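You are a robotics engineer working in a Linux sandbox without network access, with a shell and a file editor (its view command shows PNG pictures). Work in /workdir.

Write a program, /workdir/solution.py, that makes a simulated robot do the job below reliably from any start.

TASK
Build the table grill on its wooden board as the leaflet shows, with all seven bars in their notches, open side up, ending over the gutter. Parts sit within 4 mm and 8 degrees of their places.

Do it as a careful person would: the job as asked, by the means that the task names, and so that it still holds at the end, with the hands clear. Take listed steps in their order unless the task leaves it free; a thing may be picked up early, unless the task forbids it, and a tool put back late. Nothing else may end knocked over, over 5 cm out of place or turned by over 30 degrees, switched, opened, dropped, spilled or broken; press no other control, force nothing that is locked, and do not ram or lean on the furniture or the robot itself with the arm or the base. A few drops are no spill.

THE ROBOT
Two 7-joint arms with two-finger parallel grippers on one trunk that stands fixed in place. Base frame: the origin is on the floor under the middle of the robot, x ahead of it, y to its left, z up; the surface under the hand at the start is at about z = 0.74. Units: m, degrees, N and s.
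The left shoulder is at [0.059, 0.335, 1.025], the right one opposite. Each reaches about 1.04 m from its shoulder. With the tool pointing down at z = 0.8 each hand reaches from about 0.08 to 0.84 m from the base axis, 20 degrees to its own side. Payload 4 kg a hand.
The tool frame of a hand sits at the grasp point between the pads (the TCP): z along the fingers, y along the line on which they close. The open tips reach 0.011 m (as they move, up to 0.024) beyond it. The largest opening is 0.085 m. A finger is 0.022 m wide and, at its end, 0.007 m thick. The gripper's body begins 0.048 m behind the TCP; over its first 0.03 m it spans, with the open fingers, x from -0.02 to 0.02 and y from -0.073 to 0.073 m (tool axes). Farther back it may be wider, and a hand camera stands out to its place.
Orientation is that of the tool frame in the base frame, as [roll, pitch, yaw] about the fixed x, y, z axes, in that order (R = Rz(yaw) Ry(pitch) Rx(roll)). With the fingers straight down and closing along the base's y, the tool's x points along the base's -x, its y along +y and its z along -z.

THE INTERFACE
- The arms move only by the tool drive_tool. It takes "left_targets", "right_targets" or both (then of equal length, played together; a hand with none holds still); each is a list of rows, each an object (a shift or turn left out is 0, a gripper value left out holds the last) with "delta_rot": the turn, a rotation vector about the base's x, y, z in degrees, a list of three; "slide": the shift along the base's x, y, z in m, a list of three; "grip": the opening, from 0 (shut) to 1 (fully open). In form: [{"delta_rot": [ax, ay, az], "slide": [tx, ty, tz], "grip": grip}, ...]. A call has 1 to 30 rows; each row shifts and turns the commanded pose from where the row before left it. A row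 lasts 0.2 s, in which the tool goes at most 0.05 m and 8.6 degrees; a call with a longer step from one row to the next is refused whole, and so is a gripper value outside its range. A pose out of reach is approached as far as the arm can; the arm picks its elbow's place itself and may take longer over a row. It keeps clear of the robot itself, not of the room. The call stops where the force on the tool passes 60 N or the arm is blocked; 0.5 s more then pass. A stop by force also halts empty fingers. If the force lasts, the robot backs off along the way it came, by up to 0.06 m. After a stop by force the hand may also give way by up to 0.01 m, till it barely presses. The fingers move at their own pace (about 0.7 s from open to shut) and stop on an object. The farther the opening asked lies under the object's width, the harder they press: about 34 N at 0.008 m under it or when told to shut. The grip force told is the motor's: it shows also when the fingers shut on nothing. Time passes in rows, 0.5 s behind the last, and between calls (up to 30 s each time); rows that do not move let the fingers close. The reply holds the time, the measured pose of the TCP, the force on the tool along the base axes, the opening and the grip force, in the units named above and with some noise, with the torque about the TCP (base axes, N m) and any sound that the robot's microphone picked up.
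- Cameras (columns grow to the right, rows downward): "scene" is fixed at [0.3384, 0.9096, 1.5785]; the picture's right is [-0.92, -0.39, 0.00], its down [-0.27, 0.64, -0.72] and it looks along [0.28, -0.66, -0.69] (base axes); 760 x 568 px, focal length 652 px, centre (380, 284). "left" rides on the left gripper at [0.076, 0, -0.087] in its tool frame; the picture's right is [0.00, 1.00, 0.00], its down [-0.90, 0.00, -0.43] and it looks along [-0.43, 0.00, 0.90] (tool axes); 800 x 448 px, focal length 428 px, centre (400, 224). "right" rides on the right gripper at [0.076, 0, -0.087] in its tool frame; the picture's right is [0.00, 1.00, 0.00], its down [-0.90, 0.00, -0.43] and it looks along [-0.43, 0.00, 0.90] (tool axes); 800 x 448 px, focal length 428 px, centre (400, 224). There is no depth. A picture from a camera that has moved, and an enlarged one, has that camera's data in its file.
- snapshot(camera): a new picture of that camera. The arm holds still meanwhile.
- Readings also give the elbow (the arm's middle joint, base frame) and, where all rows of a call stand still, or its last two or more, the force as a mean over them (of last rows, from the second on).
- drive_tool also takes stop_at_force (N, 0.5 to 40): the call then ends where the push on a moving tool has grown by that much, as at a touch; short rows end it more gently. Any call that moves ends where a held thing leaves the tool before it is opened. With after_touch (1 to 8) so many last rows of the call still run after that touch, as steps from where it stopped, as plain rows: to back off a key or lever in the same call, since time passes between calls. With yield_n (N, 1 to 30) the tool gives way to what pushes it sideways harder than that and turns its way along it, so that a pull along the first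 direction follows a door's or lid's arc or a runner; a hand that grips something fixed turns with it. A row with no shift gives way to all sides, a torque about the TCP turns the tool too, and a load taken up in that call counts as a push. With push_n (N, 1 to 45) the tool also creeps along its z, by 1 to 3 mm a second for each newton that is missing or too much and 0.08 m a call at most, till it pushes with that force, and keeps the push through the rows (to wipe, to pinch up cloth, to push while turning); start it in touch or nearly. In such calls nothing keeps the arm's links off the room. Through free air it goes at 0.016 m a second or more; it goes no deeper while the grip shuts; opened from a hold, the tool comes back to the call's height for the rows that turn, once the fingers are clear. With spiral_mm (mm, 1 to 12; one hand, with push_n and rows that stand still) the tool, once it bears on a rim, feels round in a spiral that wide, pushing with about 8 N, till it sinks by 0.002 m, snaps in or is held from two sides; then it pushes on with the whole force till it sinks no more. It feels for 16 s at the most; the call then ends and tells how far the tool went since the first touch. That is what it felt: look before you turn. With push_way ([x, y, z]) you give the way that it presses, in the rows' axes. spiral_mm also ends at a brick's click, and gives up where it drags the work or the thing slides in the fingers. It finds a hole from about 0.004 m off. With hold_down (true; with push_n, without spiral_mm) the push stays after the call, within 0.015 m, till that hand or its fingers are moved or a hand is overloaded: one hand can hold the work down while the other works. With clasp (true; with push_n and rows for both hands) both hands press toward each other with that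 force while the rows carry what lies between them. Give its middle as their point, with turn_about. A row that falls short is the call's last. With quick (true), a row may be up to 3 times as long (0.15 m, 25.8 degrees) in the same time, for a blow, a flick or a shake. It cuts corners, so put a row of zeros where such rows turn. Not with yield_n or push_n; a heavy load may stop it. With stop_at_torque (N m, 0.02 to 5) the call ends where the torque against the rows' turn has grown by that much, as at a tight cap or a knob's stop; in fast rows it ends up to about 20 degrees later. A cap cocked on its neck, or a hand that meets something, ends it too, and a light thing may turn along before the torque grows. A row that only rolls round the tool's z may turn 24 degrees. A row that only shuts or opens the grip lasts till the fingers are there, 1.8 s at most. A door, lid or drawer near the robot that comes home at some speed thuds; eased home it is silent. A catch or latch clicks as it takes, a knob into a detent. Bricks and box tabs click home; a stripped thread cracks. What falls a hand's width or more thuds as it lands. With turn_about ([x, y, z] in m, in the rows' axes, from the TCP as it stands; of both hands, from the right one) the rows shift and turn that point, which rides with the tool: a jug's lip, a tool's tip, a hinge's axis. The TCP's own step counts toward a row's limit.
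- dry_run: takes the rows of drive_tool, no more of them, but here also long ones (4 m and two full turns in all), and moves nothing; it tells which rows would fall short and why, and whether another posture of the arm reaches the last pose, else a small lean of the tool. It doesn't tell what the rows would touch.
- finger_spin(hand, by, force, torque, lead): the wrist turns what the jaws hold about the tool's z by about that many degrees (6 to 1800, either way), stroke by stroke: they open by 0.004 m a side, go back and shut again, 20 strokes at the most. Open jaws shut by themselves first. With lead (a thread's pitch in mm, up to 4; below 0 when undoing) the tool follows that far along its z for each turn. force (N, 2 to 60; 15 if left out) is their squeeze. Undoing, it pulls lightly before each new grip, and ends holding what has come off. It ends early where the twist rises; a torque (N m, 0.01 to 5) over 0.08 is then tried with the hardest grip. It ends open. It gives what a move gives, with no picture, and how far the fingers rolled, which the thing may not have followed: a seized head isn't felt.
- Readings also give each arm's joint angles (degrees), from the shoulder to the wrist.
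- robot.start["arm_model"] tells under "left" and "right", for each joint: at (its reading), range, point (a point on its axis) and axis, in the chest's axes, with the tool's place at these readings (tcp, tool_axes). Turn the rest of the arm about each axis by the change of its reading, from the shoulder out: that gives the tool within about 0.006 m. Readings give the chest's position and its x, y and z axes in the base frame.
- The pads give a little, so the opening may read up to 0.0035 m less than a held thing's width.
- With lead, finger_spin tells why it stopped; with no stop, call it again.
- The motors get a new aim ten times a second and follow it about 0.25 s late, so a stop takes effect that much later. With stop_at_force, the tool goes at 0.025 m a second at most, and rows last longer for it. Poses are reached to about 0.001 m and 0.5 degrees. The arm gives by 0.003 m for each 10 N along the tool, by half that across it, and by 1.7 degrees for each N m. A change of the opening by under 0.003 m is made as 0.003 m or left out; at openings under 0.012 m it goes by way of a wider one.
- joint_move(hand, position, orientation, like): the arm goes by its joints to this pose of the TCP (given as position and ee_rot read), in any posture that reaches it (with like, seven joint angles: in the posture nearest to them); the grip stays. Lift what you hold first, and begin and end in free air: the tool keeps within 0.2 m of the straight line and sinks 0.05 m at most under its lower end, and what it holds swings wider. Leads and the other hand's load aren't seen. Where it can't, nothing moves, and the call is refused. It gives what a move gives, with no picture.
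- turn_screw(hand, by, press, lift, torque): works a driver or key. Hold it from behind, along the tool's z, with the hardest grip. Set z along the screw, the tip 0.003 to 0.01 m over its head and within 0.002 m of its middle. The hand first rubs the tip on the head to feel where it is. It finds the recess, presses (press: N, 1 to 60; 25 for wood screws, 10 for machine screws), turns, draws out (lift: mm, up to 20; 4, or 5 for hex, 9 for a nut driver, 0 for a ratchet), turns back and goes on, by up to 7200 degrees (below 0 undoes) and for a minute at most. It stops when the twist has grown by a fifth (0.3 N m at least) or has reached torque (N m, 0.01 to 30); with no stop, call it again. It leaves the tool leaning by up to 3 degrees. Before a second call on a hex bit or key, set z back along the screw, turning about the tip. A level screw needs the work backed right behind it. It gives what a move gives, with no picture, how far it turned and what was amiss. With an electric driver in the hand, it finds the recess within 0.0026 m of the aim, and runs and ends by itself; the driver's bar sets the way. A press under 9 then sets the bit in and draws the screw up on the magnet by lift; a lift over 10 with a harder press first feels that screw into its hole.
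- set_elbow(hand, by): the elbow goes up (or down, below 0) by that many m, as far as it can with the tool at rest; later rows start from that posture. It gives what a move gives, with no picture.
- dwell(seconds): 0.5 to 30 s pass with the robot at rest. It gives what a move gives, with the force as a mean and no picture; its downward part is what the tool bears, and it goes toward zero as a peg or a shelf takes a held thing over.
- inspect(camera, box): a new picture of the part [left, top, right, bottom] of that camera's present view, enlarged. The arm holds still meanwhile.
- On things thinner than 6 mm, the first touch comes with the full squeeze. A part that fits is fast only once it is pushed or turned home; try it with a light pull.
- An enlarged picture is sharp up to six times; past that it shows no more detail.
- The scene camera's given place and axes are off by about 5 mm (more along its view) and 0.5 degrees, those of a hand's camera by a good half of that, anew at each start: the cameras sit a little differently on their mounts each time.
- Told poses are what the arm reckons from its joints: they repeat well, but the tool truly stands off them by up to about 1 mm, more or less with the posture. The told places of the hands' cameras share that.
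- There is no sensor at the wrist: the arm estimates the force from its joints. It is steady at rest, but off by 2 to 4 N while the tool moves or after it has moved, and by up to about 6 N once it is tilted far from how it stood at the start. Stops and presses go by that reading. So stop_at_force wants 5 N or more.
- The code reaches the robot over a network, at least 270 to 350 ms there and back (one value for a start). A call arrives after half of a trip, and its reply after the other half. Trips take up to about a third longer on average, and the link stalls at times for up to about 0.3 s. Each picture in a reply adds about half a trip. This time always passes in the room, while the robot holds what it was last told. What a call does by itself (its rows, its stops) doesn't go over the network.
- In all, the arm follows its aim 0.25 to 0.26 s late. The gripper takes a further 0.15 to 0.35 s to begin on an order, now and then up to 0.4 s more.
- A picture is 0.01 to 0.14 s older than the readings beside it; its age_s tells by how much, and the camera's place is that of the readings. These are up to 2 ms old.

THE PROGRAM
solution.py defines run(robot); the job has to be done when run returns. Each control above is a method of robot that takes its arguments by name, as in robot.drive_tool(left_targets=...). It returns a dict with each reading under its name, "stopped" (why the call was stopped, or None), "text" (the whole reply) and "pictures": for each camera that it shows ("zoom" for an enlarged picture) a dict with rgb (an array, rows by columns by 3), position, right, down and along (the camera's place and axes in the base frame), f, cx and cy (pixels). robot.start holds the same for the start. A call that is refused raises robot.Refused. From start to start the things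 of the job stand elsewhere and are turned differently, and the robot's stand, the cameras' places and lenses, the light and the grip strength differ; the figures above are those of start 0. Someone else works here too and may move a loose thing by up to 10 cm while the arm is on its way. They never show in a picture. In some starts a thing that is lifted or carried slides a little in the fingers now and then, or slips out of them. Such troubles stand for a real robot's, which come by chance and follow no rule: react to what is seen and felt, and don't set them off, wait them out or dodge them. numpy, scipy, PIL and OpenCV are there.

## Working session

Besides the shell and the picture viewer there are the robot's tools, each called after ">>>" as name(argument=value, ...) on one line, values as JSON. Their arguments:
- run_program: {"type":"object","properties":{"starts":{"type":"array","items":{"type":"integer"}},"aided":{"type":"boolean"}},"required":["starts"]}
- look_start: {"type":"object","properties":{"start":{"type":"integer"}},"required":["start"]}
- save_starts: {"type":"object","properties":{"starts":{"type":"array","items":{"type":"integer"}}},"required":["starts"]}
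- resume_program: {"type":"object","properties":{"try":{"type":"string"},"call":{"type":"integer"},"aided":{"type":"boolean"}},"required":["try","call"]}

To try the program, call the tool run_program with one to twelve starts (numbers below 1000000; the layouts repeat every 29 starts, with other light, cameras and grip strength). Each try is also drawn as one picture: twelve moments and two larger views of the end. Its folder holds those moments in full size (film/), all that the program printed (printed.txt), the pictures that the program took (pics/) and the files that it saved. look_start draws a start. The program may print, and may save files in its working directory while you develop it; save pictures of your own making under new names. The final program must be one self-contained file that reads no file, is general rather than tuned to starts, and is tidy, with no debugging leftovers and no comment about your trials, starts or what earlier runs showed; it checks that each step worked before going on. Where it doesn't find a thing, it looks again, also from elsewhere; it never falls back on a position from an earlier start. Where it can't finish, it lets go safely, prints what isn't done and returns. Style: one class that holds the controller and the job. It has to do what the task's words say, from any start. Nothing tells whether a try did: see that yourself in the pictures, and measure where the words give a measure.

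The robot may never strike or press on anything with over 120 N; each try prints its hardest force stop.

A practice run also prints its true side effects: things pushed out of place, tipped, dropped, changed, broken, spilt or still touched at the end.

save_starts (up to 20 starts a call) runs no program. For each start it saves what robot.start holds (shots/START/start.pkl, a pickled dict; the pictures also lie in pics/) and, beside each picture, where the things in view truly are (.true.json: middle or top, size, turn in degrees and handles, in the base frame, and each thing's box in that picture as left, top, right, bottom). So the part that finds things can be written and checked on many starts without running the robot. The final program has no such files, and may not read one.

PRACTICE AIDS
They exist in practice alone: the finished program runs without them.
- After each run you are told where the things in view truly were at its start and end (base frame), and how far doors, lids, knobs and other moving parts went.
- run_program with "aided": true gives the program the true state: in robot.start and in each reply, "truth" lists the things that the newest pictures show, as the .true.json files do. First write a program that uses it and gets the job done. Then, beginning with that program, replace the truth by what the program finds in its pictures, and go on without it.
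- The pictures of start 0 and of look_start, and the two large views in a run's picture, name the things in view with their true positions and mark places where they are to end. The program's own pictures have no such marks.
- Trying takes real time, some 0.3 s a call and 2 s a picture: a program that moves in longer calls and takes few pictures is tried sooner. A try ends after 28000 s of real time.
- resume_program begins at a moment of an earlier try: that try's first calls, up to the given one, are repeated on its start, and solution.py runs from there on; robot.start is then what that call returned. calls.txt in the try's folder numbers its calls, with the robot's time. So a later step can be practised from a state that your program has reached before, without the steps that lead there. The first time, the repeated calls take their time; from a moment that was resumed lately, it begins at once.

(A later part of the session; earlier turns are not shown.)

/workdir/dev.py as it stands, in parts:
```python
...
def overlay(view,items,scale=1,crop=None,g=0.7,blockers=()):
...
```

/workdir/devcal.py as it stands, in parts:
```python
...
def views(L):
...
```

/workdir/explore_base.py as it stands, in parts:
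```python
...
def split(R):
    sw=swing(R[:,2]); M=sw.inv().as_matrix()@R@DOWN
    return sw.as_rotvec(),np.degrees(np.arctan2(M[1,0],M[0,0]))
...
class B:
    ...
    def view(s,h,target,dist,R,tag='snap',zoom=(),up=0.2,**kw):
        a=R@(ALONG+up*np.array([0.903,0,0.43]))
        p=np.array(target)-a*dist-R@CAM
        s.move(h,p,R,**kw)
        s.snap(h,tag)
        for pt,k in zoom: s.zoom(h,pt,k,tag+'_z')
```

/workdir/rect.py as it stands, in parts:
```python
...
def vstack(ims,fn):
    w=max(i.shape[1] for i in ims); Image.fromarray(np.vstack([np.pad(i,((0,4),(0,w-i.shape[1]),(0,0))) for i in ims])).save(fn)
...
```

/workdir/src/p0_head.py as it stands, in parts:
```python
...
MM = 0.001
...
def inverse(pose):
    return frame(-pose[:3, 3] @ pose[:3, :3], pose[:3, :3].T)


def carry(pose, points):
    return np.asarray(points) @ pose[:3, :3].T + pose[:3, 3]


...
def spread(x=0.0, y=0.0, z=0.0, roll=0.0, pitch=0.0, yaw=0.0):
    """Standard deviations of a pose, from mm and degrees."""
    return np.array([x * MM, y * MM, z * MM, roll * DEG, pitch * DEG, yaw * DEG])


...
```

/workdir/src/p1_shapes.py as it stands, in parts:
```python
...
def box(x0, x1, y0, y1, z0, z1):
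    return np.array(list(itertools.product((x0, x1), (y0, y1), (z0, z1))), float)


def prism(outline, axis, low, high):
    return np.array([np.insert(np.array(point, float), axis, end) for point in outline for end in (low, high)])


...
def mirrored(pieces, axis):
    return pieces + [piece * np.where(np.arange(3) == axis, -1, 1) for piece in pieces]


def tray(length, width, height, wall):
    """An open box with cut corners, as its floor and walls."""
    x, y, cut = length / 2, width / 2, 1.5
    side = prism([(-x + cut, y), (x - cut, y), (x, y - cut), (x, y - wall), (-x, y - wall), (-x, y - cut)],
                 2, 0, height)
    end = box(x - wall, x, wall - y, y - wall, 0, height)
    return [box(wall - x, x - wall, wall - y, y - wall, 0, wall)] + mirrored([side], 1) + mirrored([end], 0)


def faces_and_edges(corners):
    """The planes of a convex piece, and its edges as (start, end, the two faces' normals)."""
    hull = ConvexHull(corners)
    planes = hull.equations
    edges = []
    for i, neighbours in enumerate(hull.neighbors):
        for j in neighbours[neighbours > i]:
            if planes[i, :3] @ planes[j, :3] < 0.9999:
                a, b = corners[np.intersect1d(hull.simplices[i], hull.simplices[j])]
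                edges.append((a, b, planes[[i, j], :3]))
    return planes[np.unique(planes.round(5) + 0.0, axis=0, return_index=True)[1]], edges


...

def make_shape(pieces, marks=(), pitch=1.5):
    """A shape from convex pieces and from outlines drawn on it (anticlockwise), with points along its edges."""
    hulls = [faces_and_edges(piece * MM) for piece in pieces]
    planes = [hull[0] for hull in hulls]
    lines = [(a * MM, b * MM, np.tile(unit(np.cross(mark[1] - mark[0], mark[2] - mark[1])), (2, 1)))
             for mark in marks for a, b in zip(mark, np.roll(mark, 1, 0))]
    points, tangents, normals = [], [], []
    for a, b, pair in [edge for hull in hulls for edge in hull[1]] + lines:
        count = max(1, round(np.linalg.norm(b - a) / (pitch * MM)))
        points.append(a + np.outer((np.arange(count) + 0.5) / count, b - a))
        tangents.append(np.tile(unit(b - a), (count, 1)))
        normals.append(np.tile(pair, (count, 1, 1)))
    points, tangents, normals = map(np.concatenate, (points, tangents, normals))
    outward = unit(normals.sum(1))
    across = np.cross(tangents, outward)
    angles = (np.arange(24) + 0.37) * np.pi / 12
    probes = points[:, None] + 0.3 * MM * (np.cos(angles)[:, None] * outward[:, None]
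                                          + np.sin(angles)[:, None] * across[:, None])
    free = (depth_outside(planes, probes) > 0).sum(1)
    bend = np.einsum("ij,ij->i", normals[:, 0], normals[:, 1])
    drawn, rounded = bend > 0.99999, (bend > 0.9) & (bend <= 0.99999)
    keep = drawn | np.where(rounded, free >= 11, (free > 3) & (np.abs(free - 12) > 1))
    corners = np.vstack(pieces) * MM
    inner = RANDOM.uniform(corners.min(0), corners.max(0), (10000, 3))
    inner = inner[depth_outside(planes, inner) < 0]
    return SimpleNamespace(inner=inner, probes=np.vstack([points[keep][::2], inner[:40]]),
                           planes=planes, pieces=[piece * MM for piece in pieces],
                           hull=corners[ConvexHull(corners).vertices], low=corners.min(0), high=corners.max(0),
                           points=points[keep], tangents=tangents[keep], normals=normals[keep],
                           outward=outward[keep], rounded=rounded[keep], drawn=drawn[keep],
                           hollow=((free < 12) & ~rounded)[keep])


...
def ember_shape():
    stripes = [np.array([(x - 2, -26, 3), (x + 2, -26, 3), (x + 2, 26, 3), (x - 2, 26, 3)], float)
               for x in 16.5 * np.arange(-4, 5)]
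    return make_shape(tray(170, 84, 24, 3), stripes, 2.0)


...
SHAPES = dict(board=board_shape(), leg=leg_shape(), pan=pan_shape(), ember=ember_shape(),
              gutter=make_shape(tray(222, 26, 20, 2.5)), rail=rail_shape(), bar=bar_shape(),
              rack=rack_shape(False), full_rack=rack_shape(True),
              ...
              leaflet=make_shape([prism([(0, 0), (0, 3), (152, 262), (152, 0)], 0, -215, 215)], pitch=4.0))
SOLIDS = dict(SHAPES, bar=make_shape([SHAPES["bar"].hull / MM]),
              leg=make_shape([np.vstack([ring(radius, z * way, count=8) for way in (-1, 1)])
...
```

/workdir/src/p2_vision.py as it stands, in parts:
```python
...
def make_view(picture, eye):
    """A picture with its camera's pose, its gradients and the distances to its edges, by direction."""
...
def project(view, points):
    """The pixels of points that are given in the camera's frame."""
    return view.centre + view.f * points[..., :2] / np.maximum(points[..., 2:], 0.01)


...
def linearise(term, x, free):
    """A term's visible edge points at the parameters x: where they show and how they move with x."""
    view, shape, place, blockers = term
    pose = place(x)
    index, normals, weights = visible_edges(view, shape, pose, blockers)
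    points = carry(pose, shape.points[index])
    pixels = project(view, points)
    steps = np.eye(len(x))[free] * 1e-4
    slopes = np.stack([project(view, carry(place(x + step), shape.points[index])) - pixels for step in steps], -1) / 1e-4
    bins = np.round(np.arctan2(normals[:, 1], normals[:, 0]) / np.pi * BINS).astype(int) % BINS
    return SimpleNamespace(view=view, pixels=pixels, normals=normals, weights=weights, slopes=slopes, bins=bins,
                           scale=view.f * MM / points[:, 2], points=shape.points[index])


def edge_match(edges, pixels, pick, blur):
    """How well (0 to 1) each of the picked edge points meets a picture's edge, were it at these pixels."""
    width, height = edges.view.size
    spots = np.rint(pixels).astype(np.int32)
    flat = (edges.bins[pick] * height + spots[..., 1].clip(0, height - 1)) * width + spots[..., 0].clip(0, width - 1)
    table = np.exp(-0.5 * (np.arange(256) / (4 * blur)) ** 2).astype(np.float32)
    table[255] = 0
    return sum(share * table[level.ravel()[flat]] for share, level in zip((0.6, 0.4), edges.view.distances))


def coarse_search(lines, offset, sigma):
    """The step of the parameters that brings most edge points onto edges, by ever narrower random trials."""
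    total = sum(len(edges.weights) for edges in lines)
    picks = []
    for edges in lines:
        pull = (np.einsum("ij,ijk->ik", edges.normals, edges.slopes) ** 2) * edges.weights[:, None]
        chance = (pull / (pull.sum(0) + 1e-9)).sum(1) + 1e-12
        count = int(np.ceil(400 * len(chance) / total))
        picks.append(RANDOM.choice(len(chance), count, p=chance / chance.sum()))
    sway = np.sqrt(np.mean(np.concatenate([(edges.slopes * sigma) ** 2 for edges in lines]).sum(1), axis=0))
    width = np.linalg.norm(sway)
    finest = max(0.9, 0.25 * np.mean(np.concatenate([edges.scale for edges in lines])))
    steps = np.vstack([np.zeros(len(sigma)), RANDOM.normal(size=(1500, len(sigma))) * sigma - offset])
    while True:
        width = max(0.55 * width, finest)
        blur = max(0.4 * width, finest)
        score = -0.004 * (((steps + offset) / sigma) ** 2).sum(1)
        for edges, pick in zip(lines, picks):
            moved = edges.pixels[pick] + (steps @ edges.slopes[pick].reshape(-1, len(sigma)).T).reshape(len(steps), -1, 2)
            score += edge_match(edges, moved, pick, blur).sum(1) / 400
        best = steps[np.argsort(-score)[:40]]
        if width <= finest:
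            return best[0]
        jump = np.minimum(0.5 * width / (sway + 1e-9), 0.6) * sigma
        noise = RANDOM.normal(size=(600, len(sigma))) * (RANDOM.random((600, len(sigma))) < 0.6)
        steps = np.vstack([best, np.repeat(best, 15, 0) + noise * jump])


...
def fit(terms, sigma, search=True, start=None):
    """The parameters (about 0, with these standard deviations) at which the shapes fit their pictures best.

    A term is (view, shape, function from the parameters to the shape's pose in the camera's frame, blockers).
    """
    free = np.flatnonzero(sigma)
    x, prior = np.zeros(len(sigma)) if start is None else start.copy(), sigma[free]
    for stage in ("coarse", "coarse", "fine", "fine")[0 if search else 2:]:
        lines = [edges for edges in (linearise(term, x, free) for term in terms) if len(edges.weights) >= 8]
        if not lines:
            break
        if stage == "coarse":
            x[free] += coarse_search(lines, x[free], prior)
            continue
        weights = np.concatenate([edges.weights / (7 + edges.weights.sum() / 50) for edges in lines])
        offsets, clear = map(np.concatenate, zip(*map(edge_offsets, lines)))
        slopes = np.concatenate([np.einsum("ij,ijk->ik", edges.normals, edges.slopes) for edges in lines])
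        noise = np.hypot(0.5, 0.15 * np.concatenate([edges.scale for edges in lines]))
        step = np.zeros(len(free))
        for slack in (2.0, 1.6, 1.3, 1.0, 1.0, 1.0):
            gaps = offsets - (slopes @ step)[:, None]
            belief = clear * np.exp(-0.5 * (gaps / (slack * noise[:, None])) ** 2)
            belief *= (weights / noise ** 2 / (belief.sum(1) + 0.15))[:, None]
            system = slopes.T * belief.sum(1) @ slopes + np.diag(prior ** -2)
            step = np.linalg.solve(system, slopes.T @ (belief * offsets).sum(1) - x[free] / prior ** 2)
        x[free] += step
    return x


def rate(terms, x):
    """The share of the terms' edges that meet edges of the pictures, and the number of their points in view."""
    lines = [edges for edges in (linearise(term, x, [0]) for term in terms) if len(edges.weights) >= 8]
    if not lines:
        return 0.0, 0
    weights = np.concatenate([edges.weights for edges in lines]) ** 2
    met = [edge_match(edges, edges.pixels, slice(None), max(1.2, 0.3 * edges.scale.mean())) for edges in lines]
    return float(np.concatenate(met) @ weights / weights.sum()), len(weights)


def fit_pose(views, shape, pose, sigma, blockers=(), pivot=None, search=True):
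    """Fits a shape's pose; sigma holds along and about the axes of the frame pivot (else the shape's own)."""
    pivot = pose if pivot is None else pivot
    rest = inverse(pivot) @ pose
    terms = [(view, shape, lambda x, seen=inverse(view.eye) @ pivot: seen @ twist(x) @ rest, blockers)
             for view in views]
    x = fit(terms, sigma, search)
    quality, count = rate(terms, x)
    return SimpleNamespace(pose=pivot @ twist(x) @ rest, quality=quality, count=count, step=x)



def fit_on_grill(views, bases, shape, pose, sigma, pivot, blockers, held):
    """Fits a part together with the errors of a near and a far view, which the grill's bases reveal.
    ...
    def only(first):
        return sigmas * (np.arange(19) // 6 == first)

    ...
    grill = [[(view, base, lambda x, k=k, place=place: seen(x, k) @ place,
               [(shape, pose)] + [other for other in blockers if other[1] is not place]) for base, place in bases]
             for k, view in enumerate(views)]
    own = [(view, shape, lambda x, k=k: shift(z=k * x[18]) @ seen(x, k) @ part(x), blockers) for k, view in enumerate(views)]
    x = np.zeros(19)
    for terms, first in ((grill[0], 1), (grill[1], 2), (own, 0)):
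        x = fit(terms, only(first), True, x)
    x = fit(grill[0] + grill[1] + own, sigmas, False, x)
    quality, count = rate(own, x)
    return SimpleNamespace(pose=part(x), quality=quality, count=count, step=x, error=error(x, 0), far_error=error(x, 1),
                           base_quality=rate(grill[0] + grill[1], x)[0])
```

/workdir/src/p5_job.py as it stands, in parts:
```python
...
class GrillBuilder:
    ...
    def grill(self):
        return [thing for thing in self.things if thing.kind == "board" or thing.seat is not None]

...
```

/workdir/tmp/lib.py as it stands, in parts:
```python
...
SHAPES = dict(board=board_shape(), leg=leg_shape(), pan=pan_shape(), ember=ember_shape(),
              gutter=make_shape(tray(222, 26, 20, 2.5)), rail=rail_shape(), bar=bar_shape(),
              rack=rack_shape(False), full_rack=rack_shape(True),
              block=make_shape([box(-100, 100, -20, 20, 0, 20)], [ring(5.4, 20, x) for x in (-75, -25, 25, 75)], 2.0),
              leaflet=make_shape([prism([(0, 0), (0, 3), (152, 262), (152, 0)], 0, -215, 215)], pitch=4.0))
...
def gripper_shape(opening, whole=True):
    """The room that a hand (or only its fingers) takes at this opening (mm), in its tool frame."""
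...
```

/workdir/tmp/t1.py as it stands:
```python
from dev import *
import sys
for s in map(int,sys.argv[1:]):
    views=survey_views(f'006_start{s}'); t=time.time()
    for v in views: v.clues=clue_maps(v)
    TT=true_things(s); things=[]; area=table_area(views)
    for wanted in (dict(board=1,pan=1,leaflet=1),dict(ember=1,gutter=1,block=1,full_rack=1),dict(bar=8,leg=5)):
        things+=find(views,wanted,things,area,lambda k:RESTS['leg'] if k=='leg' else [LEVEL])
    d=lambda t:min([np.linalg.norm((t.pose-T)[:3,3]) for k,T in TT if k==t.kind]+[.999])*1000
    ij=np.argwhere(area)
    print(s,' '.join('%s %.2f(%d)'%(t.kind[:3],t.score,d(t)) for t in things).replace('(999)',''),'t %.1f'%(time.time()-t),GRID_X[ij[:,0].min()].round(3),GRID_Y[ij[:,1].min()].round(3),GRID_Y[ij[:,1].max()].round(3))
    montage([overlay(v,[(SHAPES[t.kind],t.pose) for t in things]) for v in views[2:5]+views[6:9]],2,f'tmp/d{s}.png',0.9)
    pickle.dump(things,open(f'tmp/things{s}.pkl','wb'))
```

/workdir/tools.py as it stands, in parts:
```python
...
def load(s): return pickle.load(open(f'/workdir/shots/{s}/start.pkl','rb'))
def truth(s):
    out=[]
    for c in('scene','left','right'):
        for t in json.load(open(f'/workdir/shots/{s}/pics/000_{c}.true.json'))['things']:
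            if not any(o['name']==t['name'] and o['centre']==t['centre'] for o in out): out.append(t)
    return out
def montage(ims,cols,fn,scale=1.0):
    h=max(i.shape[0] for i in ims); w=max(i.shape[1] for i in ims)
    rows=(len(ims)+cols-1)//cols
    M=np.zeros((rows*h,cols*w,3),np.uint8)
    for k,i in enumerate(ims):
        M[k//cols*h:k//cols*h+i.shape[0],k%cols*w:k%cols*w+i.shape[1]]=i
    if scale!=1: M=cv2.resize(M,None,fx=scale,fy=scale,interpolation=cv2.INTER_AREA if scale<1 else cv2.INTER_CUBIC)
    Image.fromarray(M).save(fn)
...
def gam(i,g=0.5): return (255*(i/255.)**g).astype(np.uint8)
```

View /workdir/tmp/m1.png

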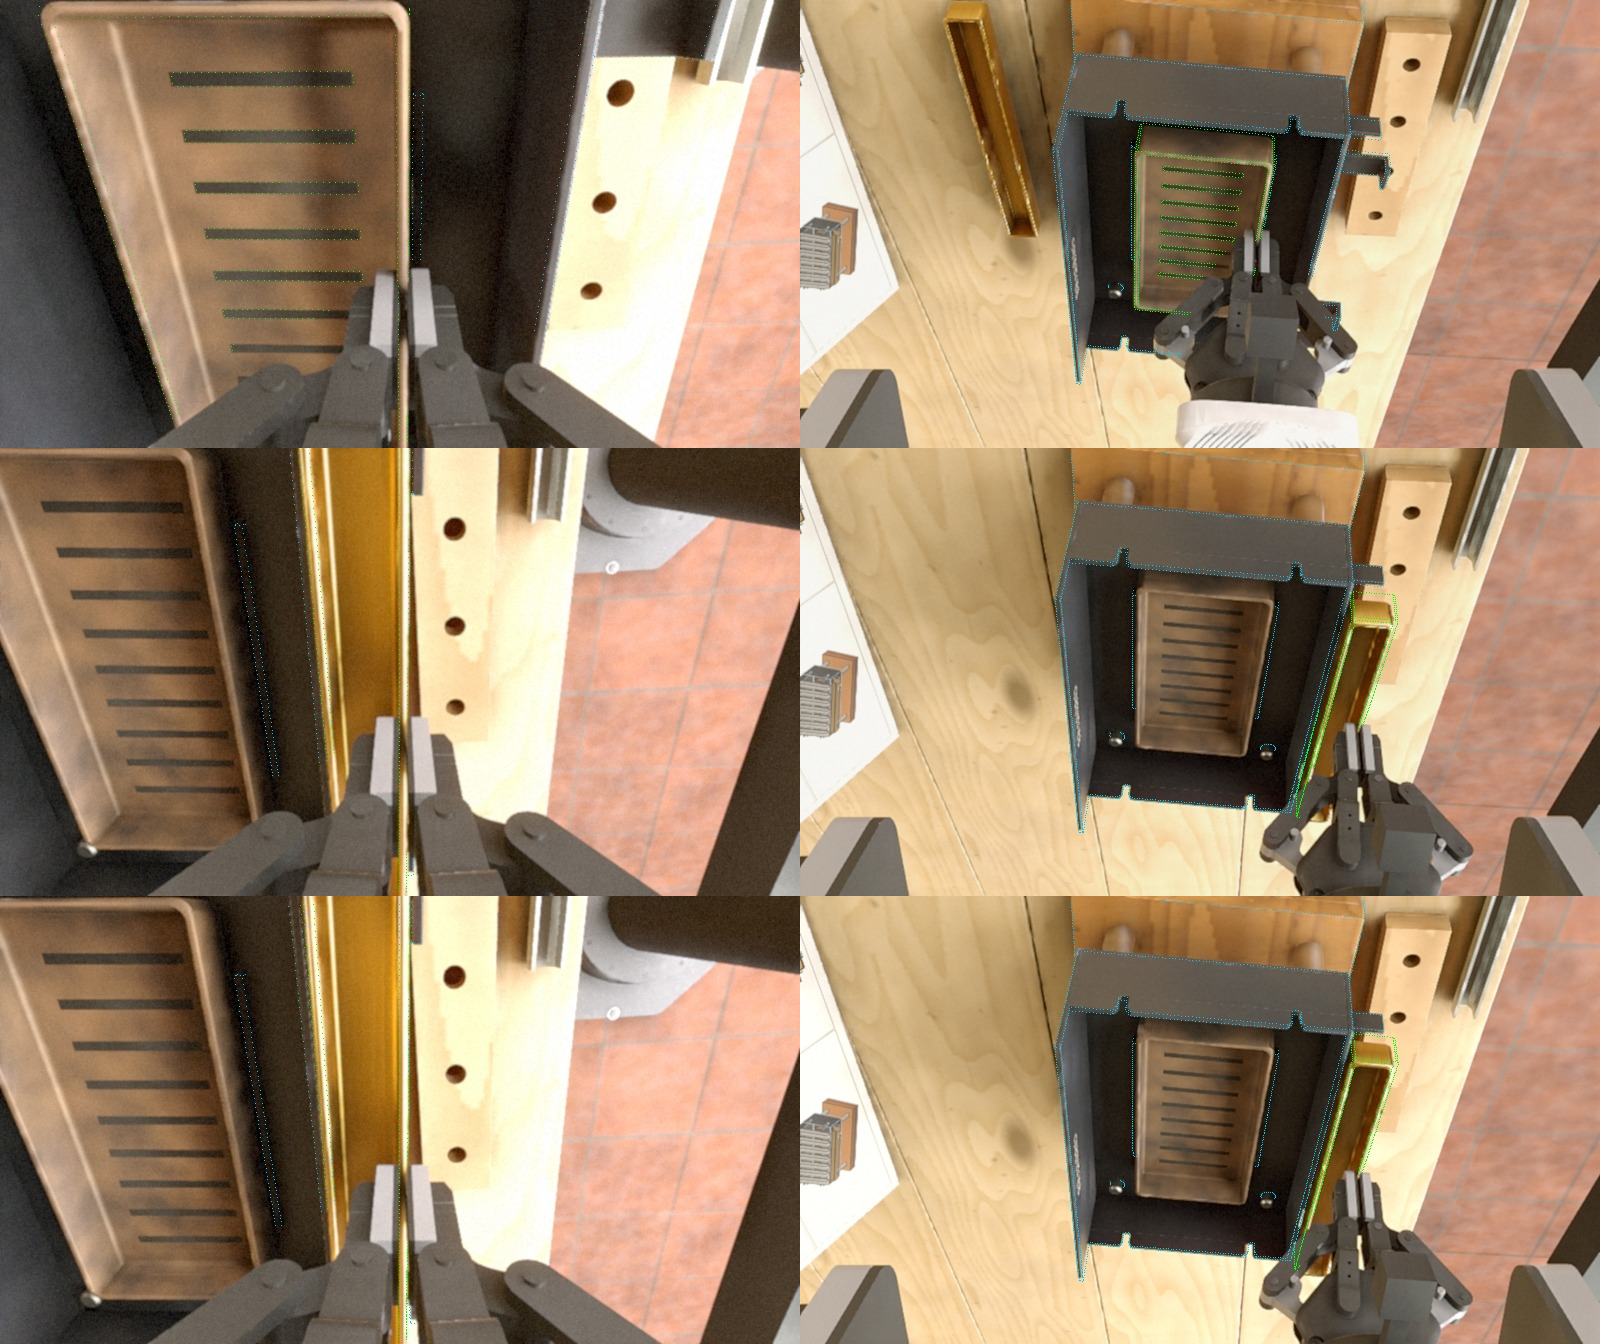

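```bash
cd /workdir && cat >> dev.py <<'E'
def rundir(r): return sorted(glob.glob('/workdir/runs/'+r+'*'))[-1]
def load_gauge(r,n):
    G=SimpleNamespace(**pickle.load(open(rundir(r)+'/g%03d.pkl'%n,'rb'))); V=[]
    for k,d in enumerate(G.views):
        v=make_view(d,d['eye']); v.tool,v.hand,v.opening=d['tool'],d['hand'],d['opening']
        v.blockers=[(gripper_shape(round(d['opening']),False),d['tool']),(gripper_shape(round(G.views[1-k]['opening'])),d['other'])]; V.append(v)
    G.views=V; G.blockers=[(SHAPES[k],p) for k,p in G.blockers]
    G.bases=[next(b for b in G.blockers if b[0] is SHAPES[k]) for k,p in G.bases]; return G
def X6(x): return '(%.1f %.1f %.1f|%.1f %.1f %.1f)' % (*(x[:3] * 1000), *np.degrees(x[3:6]))
def moved(v,e): w=SimpleNamespace(**vars(v)); w.eye=e@v.eye; return w
E
cat > tmp/t7.py <<'E'
from dev import *
ims=[]
for n in (26,27):
    G=load_gauge('010',n); r=fit_on_grill(G.views,G.bases,SHAPES[G.kind],G.pose,G.sigma,G.pivot,G.blockers,G.held); print(X6(r.step),r.quality)
    v=moved(G.views[1],r.far_error)
    for pose in (G.pose,r.pose):
        im=overlay(v,[(SHAPES[G.kind],pose)],4,20,blockers=G.blockers); ims.append(im[:620])
    lo=np.rint(project(v,carry(inverse(v.eye)@r.pose,SHAPES['gutter'].hull)).min(0)).astype(int)-5
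    ims.append(cv2.resize(gam(v.rgb,.7)[lo[1]:lo[1]+155,lo[0]:lo[0]+120],None,fx=4,fy=4,interpolation=cv2.INTER_CUBIC))
montage(ims,3,'tmp/m1.png')
print([t for t in truth(13) if 'gutter' in t['name']])
E
./py tmp/t7.py
```

```text
(0.9 0.2 3.1|-0.9 -0.2 0.1) 0.6524323975389348
(-0.4 -0.0 0.2|-0.1 -0.1 -0.0) 0.6464939458497174
[{'name': 'brass grease gutter', 'centre': [0.7, 0.062, 0.75], 'size': [0.222, 0.026, 0.02], 'yaw': 91.0, 'tilt': 0, 'foot_top_z': [0.74, 0.76], 'box': [319, 271, 372, 340]}]
```

View /workdir/tmp/m1.png

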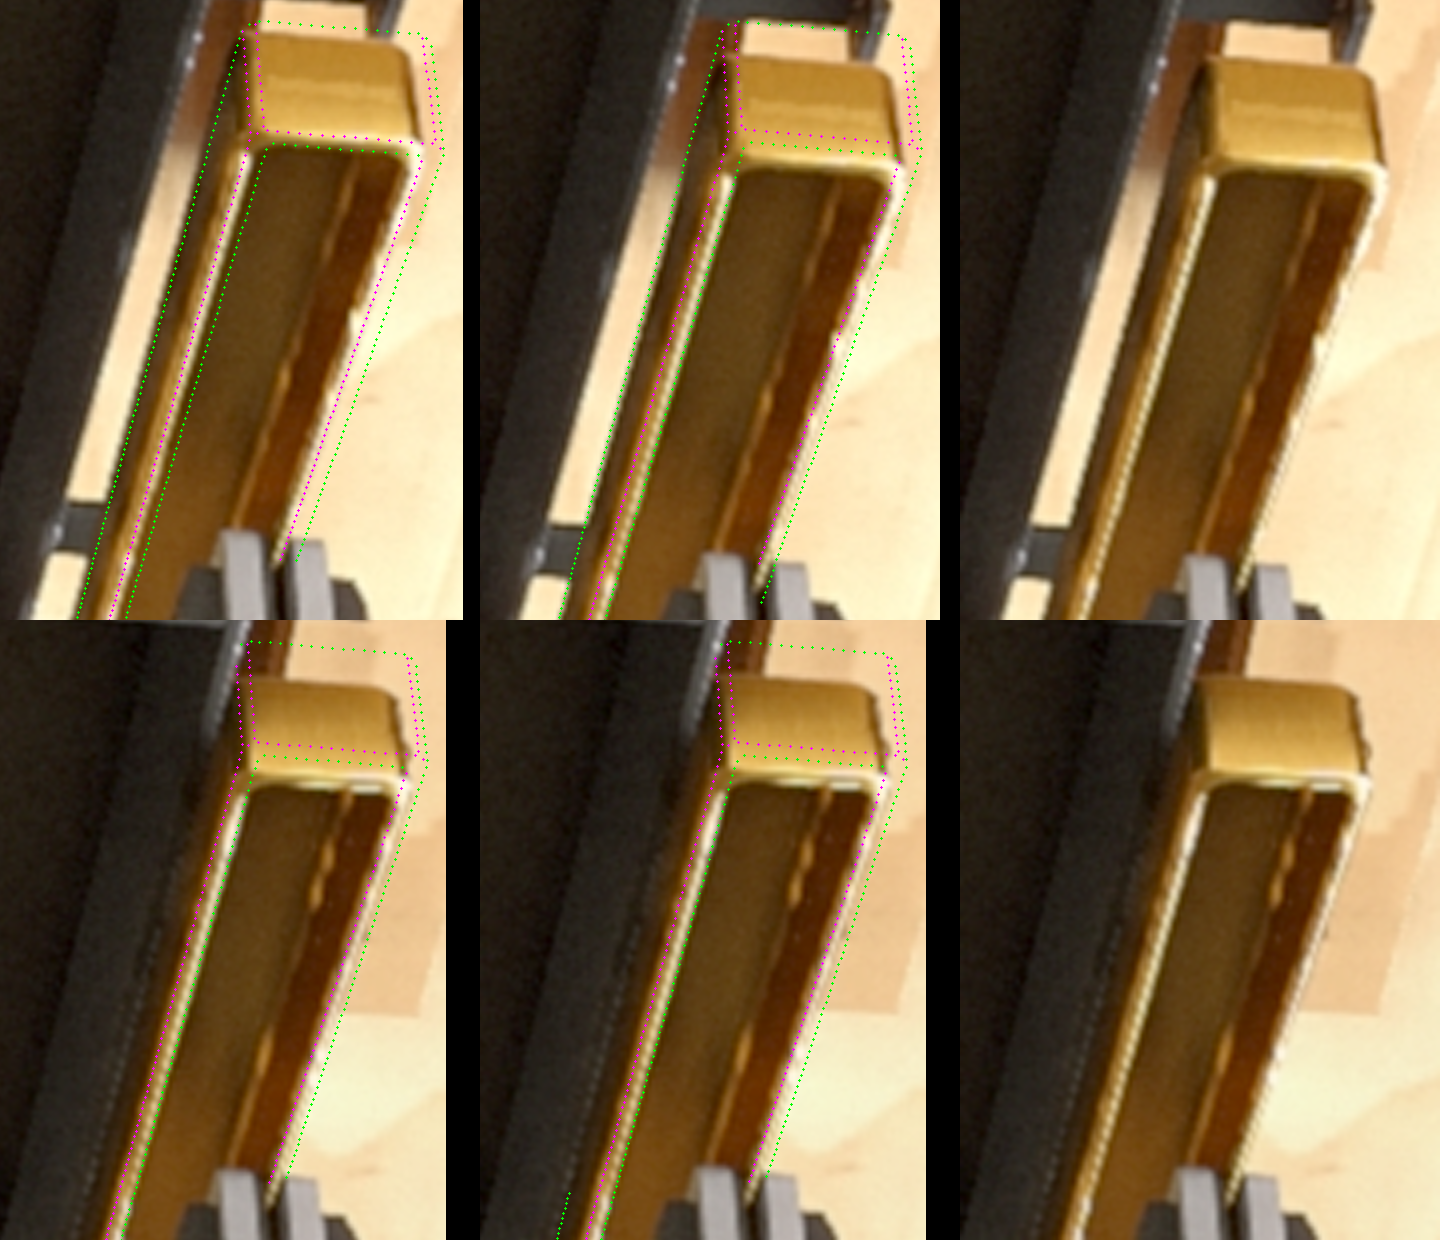

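```bash
cd /workdir && cat > tmp/t7.py <<'E'
from dev import *
G=load_gauge('010',26); v=G.views[0]
a=overlay(v,[(SHAPES['gutter'],G.pose)],4,blockers=G.blockers)[:500,1050:1850]
b=np.array(Image.open(rundir('010')+'/f025_0.jpg'))
G2=load_gauge('010',22); v=G2.views[0]; r=fit_on_grill(G2.views,G2.bases,SHAPES[G2.kind],G2.pose,G2.sigma,G2.pivot,G2.blockers,G2.held)
c=overlay(moved(v,r.error),[(SHAPES['ember'],r.pose)],4,blockers=G2.blockers)
montage([a,b,c[:500,100:900],c[:500,1000:1800]],2,'tmp/m1.png')
E
./py tmp/t7.py
```

```text
(no output)
```

View /workdir/tmp/m1.png

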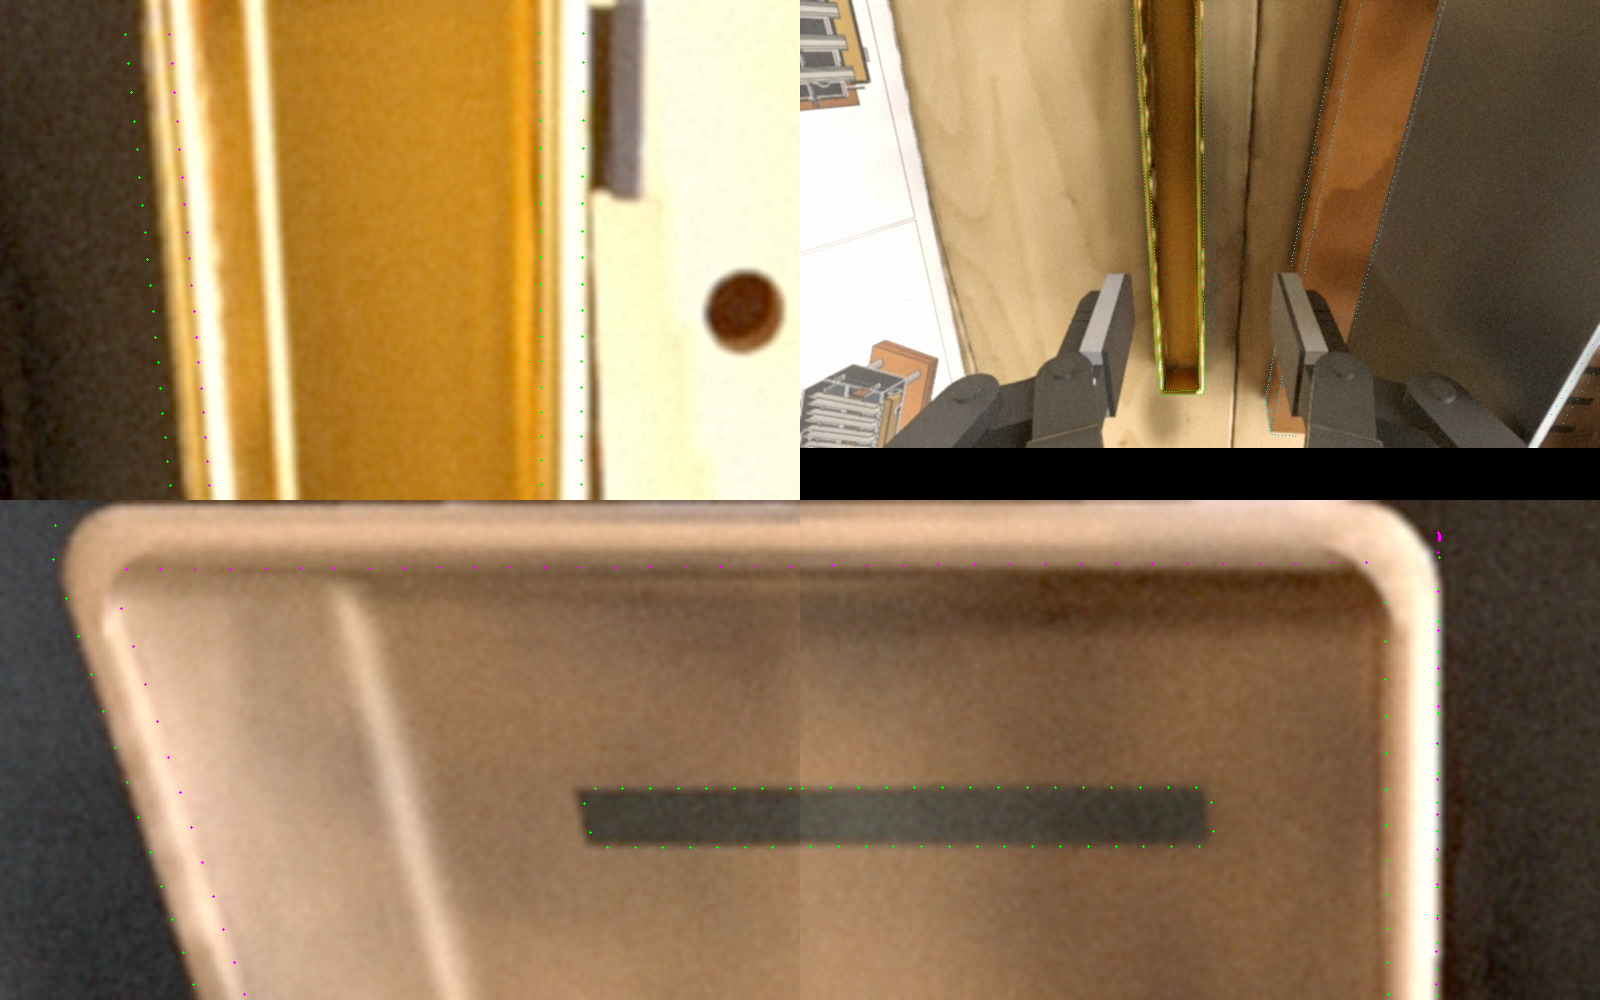

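```bash
cd /workdir && python3 - <<'E'
s=open('src/p1_shapes.py').read()
old=s[s.index('def tray('):s.index('def faces_and_edges')]
s=s.replace(old,'''def tray(length, width, height, wall, radius):
    """An open box with a rounded rim: its four walls, and its floor and round corners."""
    arc = np.linspace(0, np.pi, 9)
    section = np.vstack([[(-wall, 0), (-0.8, 0), (0, 0.8)],
                         np.c_[wall / 2 * (np.cos(arc) - 1), height + wall / 2 * (np.sin(arc) - 1)]])
    x, y = length / 2 - radius, width / 2 - radius
    corner = np.vstack([np.c_[(x, y) + np.outer(section[:, 0] + radius, (np.cos(a), np.sin(a))), section[:, 1]]
                        for a in arc[:5:2]])
    walls = mirrored([prism(section + (width / 2, 0), 0, -x, x)], 1) + mirrored([prism(section + (length / 2, 0), 1, -y, y)], 0)
    floor = box(wall - length / 2, length / 2 - wall, wall - width / 2, width / 2 - wall, 0, wall)
    return walls, mirrored(mirrored([corner], 0), 1) + [floor]


''')
s=s.replace('''def make_shape(pieces, marks=(), pitch=1.5):
    """A shape from convex pieces and from outlines drawn on it (anticlockwise), with points along its edges."""
    hulls = [faces_and_edges(piece * MM) for piece in pieces]
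    planes = [hull[0] for hull in hulls]
''','''def make_shape(pieces, marks=(), pitch=1.5, fillers=()):
    """A shape with points along its edges, from convex pieces, outlines drawn on it (anticlockwise) and
    convex fillers, whose edges don't show."""
    hulls = [faces_and_edges(piece * MM) for piece in pieces]
    pieces = list(pieces) + list(fillers)
    planes = [faces_and_edges(piece * MM)[0] for piece in pieces]
''')
s=s.replace('''    points, tangents, normals = map(np.concatenate, (points, tangents, normals))
''','''    edges = np.repeat(np.arange(len(points)), list(map(len, points)))
    points, tangents, normals = map(np.concatenate, (points, tangents, normals))
''')
s=s.replace("points=points[keep], tangents","points=points[keep], edges=edges[keep], tangents")
s=s.replace('''    return make_shape(tray(170, 84, 24, 3), stripes, 2.0)
''','''    walls, fillers = tray(170, 84, 24, 3, 5)
    return make_shape(walls, stripes, 2.0, fillers)


def gutter_shape():
    walls, fillers = tray(222, 26, 20, 2.5, 4)
    return make_shape(walls, (), 1.5, fillers)


def tray_solid(length, width, height, wall):
    x, y = length / 2, width / 2
    return make_shape([box(-x, x, -y, y, 0, wall)] + mirrored([box(-x, x, y - wall, y, 0, height)], 1)
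                      + mirrored([box(x - wall, x, -y, y, 0, height)], 0), pitch=2.0)
''')
s=s.replace("gutter=make_shape(tray(222, 26, 20, 2.5))","gutter=gutter_shape()")
s=s.replace('SOLIDS = dict(SHAPES, bar=','SOLIDS = dict(SHAPES, ember=tray_solid(170, 84, 24, 3), gutter=tray_solid(222, 26, 20, 2.5),\n              bar=')
open('src/p1_shapes.py','w').write(s)

s=open('src/p2_vision.py').read()
s=s.replace('''    return SimpleNamespace(view=view, pixels=pixels, normals=normals, weights=weights, slopes=slopes, bins=bins,
                           scale=view.f * MM / points[:, 2], points=shape.points[index])
''','''    scale = view.f * MM / points[:, 2]
    noise = np.hypot(0.5, 0.15 * scale)
    shared = np.bincount(shape.edges[index], weights)[shape.edges[index]] * (0.1 + 0.06 * scale ** 2)
    return SimpleNamespace(view=view, pixels=pixels, normals=normals, slopes=slopes, bins=bins, scale=scale, noise=noise,
                           weights=weights, trust=weights / (4 * noise ** 2 + shared),
                           across=np.einsum("ij,ijk->ik", normals, slopes))


def visible_lines(terms, x, free):
    return [edges for edges in (linearise(term, x, free) for term in terms) if len(edges.weights) >= 8]


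def votes(lines):
    """Each edge point's share in a score to which all parameters add alike."""
    pull = np.concatenate([(edges.across * (edges.weights / edges.scale)[:, None]) ** 2 for edges in lines])
    share = (pull / (pull.sum(0) + 1e-9)).sum(1) + 1e-12
    return np.split(share / share.sum(), np.cumsum([len(edges.weights) for edges in lines])[:-1])
''')
old=s[s.index('    total = sum(len(edges.weights)'):s.index('    sway = np.sqrt')]
s=s.replace(old,'''    picks = [np.searchsorted(np.cumsum(share), np.arange(0.5, 400 * share.sum()) / 400) for share in votes(lines)]
''')
s=s.replace('''    finest = max(0.9, 0.25 * np.mean(np.concatenate([edges.scale for edges in lines])))
''','')
s=s.replace('''        width = max(0.55 * width, finest)
        blur = max(0.4 * width, finest)
''','''        width *= 0.55
''').replace('''score += edge_match(edges, moved, pick, blur).sum(1) / 400''','''score += edge_match(edges, moved, pick, 0.4 * width * edges.scale.mean()).sum(1) / 400''').replace("if width <= finest:","if width <= 0.7:")
s=s.replace('''.reshape(len(steps), -1, 2)''','''.reshape(len(steps), len(pick), 2)''')
s=s.replace('''np.concatenate([(edges.slopes * sigma) ** 2 for edges in lines])''','''np.concatenate([(edges.slopes * sigma / edges.scale[:, None, None]) ** 2 for edges in lines])''')
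s=s.replace('''    table = np.exp(-0.5 * (np.arange(256) / (4 * blur)) ** 2).astype(np.float32)''','''    blur = max(blur, 1.1, 0.35 * edges.scale.mean())
    table = np.exp(-0.5 * (np.arange(256) / (4 * blur)) ** 2).astype(np.float32)''')
s=s.replace("def edge_match(edges, pixels, pick, blur):","def edge_match(edges, pixels, pick=slice(None), blur=0.0):")
s=s.replace("        lines = [edges for edges in (linearise(term, x, free) for term in terms) if len(edges.weights) >= 8]\n        if not lines:\n            break","        lines = visible_lines(terms, x, free)\n        if not lines:\n            break")
old=s[s.index('        weights = np.concatenate([edges.weights / (7'):s.index('        step = np.zeros(len(free))')]
s=s.replace(old,'''        offsets, clear = map(np.concatenate, zip(*map(edge_offsets, lines)))
        slopes, noise, trust = map(np.concatenate, zip(*((edges.across, edges.noise, edges.trust) for edges in lines)))
''')
s=s.replace("(weights / noise ** 2 / (belief.sum(1) + 0.15))","(trust / (belief.sum(1) + 0.15))")
old=s[s.index('def rate('):s.index('def fit_pose')]
s=s.replace(old,'''def rate(terms, x, sigma):
    """The share of the terms' edges that meet edges of the pictures, and the number of their points in view."""
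    lines = visible_lines(terms, x, np.flatnonzero(sigma))
    if not lines:
        return 0.0, 0
    return (sum(float(edge_match(edges, edges.pixels) @ share) for edges, share in zip(lines, votes(lines))),
            sum(len(edges.weights) for edges in lines))


''')
s=s.replace("rate(terms, x)\n","rate(terms, x, sigma)\n").replace("rate(own, x)","rate(own, x, only(0))").replace("rate(grill[0] + grill[1], x)[0]","rate(grill[1], x, only(2))[0]")
open('src/p2_vision.py','w').write(s)
E
cat > tmp/t7.py <<'E'
from dev import *
import sys
for n in (2,3,10,11,18,19,20,22,23,26,27,28):
    G=load_gauge('010',n); t=time.time()
    out=''
    for sg in (spread(1,.3,.7,1,.7,.5),spread(5,.4,5,1.5,8,1)):
        r=fit_on_grill(G.views,G.bases,SHAPES[G.kind],G.pose,sg,G.pivot,G.blockers,G.held); out+=' | %s q %.2f'%(X6(r.step),r.quality)
    print(n,G.kind,out,'own',X6(r.step[6:]),'%.2f'%r.base_quality,'%.1fs'%(time.time()-t))
E
./py tmp/t7.py; ./py tmp/t1.py 0 5 6 9
```

```text
2 leg  | (-0.2 -0.0 0.0|0.1 -0.6 0.0) q 0.68 | (0.0 -0.0 -0.3|0.0 -0.9 0.0) q 0.68 own (0.1 0.1 0.4|0.0 0.0 -0.1) 0.89 0.3s
3 leg  | (0.2 -0.0 -0.1|-0.1 0.3 0.0) q 0.62 | (0.2 -0.0 -0.0|-0.1 0.3 0.0) q 0.62 own (0.0 0.1 0.8|-0.0 -0.1 -0.1) 0.89 0.3s
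10 leg  | (-0.1 -0.1 0.2|-0.5 -0.2 -0.0) q 0.69 | (-0.2 -0.1 0.3|-0.5 -0.1 -0.0) q 0.69 own (0.1 -0.4 0.4|-0.0 0.0 -0.0) 0.91 0.3s
11 leg  | (0.1 0.1 -0.1|0.0 0.2 -0.0) q 0.68 | (0.1 0.1 -0.1|0.0 0.3 -0.0) q 0.68 own (0.1 0.0 0.4|-0.1 -0.1 0.1) 0.85 0.3s
18 pan  | (-1.8 -0.1 -0.1|-0.9 -0.4 0.1) q 0.55 | (-1.8 -0.2 -0.4|-1.1 0.3 0.2) q 0.49 own (-0.4 1.1 0.1|0.1 0.2 0.2) 0.83 0.6s
19 pan  | (-0.1 0.1 -0.3|-0.1 -1.0 -0.0) q 0.55 | (0.0 0.0 -1.2|-0.4 -1.3 0.1) q 0.55 own (1.0 0.4 -0.0|0.1 -0.0 0.0) 0.77 0.6s
20 pan  | (-0.3 0.1 -0.1|0.1 -0.1 0.2) q 0.52 | (-0.6 0.1 -0.3|0.1 -0.1 0.2) q 0.52 own (0.4 0.6 0.1|0.1 -0.1 0.1) 0.65 0.6s
22 ember  | (-0.2 0.1 0.6|-1.0 0.2 -0.0) q 0.83 | (-0.2 0.0 0.7|-0.9 0.2 0.0) q 0.83 own (0.7 0.0 0.0|0.1 -0.2 0.0) 0.54 0.8s
23 ember  | (0.0 -0.1 -0.1|0.3 0.2 0.1) q 0.81 | (0.0 -0.2 -0.1|0.3 0.2 0.1) q 0.81 own (-0.1 0.2 0.3|0.1 -0.1 0.1) 0.50 0.8s
26 gutter  | (-0.3 0.2 0.2|0.2 -0.4 -0.0) q 0.63 | (-2.9 0.2 0.5|0.5 -1.9 0.2) q 0.76 own (0.9 -0.2 0.3|0.0 -0.1 0.2) 0.49 0.8s
27 gutter  | (-1.5 0.1 -0.7|0.4 0.9 -0.1) q 0.67 | (-7.4 0.1 5.1|-0.1 1.9 0.4) q 0.70 own (0.0 -0.0 -0.1|0.0 -0.0 -0.1) 0.48 0.8s
28 gutter  | (-0.4 -0.1 0.1|-0.2 -0.0 -0.2) q 0.53 | (-9.4 0.1 3.7|-0.4 -4.3 0.0) q 0.77 own (0.3 0.2 -0.0|0.0 -0.0 -0.1) 0.51 0.8s
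0 boa 0.50(0) pan 0.32(1) lea 0.30 blo 0.58 gut 0.52(0) emb 0.45(1) ful 0.27 leg 0.55(0) leg 0.54(1) bar 0.49(1) leg 0.48(0) bar 0.35(144) bar 0.34(1) bar 0.29(0) bar 0.28(0) leg 0.28(0) bar 0.27(0) bar 0.22(0) t 11.3 0.394 -0.598 0.8
5 boa 0.44(0) pan 0.23(1) lea 0.18 gut 0.43(1) emb 0.36(2) blo 0.34 ful 0.23 bar 0.38(1) bar 0.36(64) leg 0.36(2) leg 0.35(1) bar 0.35(1) bar 0.31(2) bar 0.30(1) leg 0.27(2) bar 0.27(1) bar 0.27(1) leg 0.22(2) t 10.7 0.394 -0.648 0.75
6 boa 0.27(0) pan 0.22(2) gut 0.50(3) emb 0.44(2) blo 0.41 ful 0.21 leg 0.48(2) bar 0.31(1) bar 0.28(78) bar 0.28(0) bar 0.26(1) leg 0.24(1) bar 0.24(1) bar 0.23(1) leg 0.21(2) leg 0.18(0) bar 0.16(1) bar 0.08(262) t 17.0 0.442 -0.648 0.748
9 boa 0.52(0) pan 0.40(0) lea 0.35 blo 0.65 gut 0.53(0) emb 0.49(0) ful 0.27 leg 0.53(0) leg 0.47(0) leg 0.42(0) bar 0.30(0) bar 0.29(0) bar 0.29(0) leg 0.27(0) bar 0.24(0) bar 0.24(0) bar 0.21(11) bar 0.19(102) t 13.7 0.346 -0.55 0.818
```

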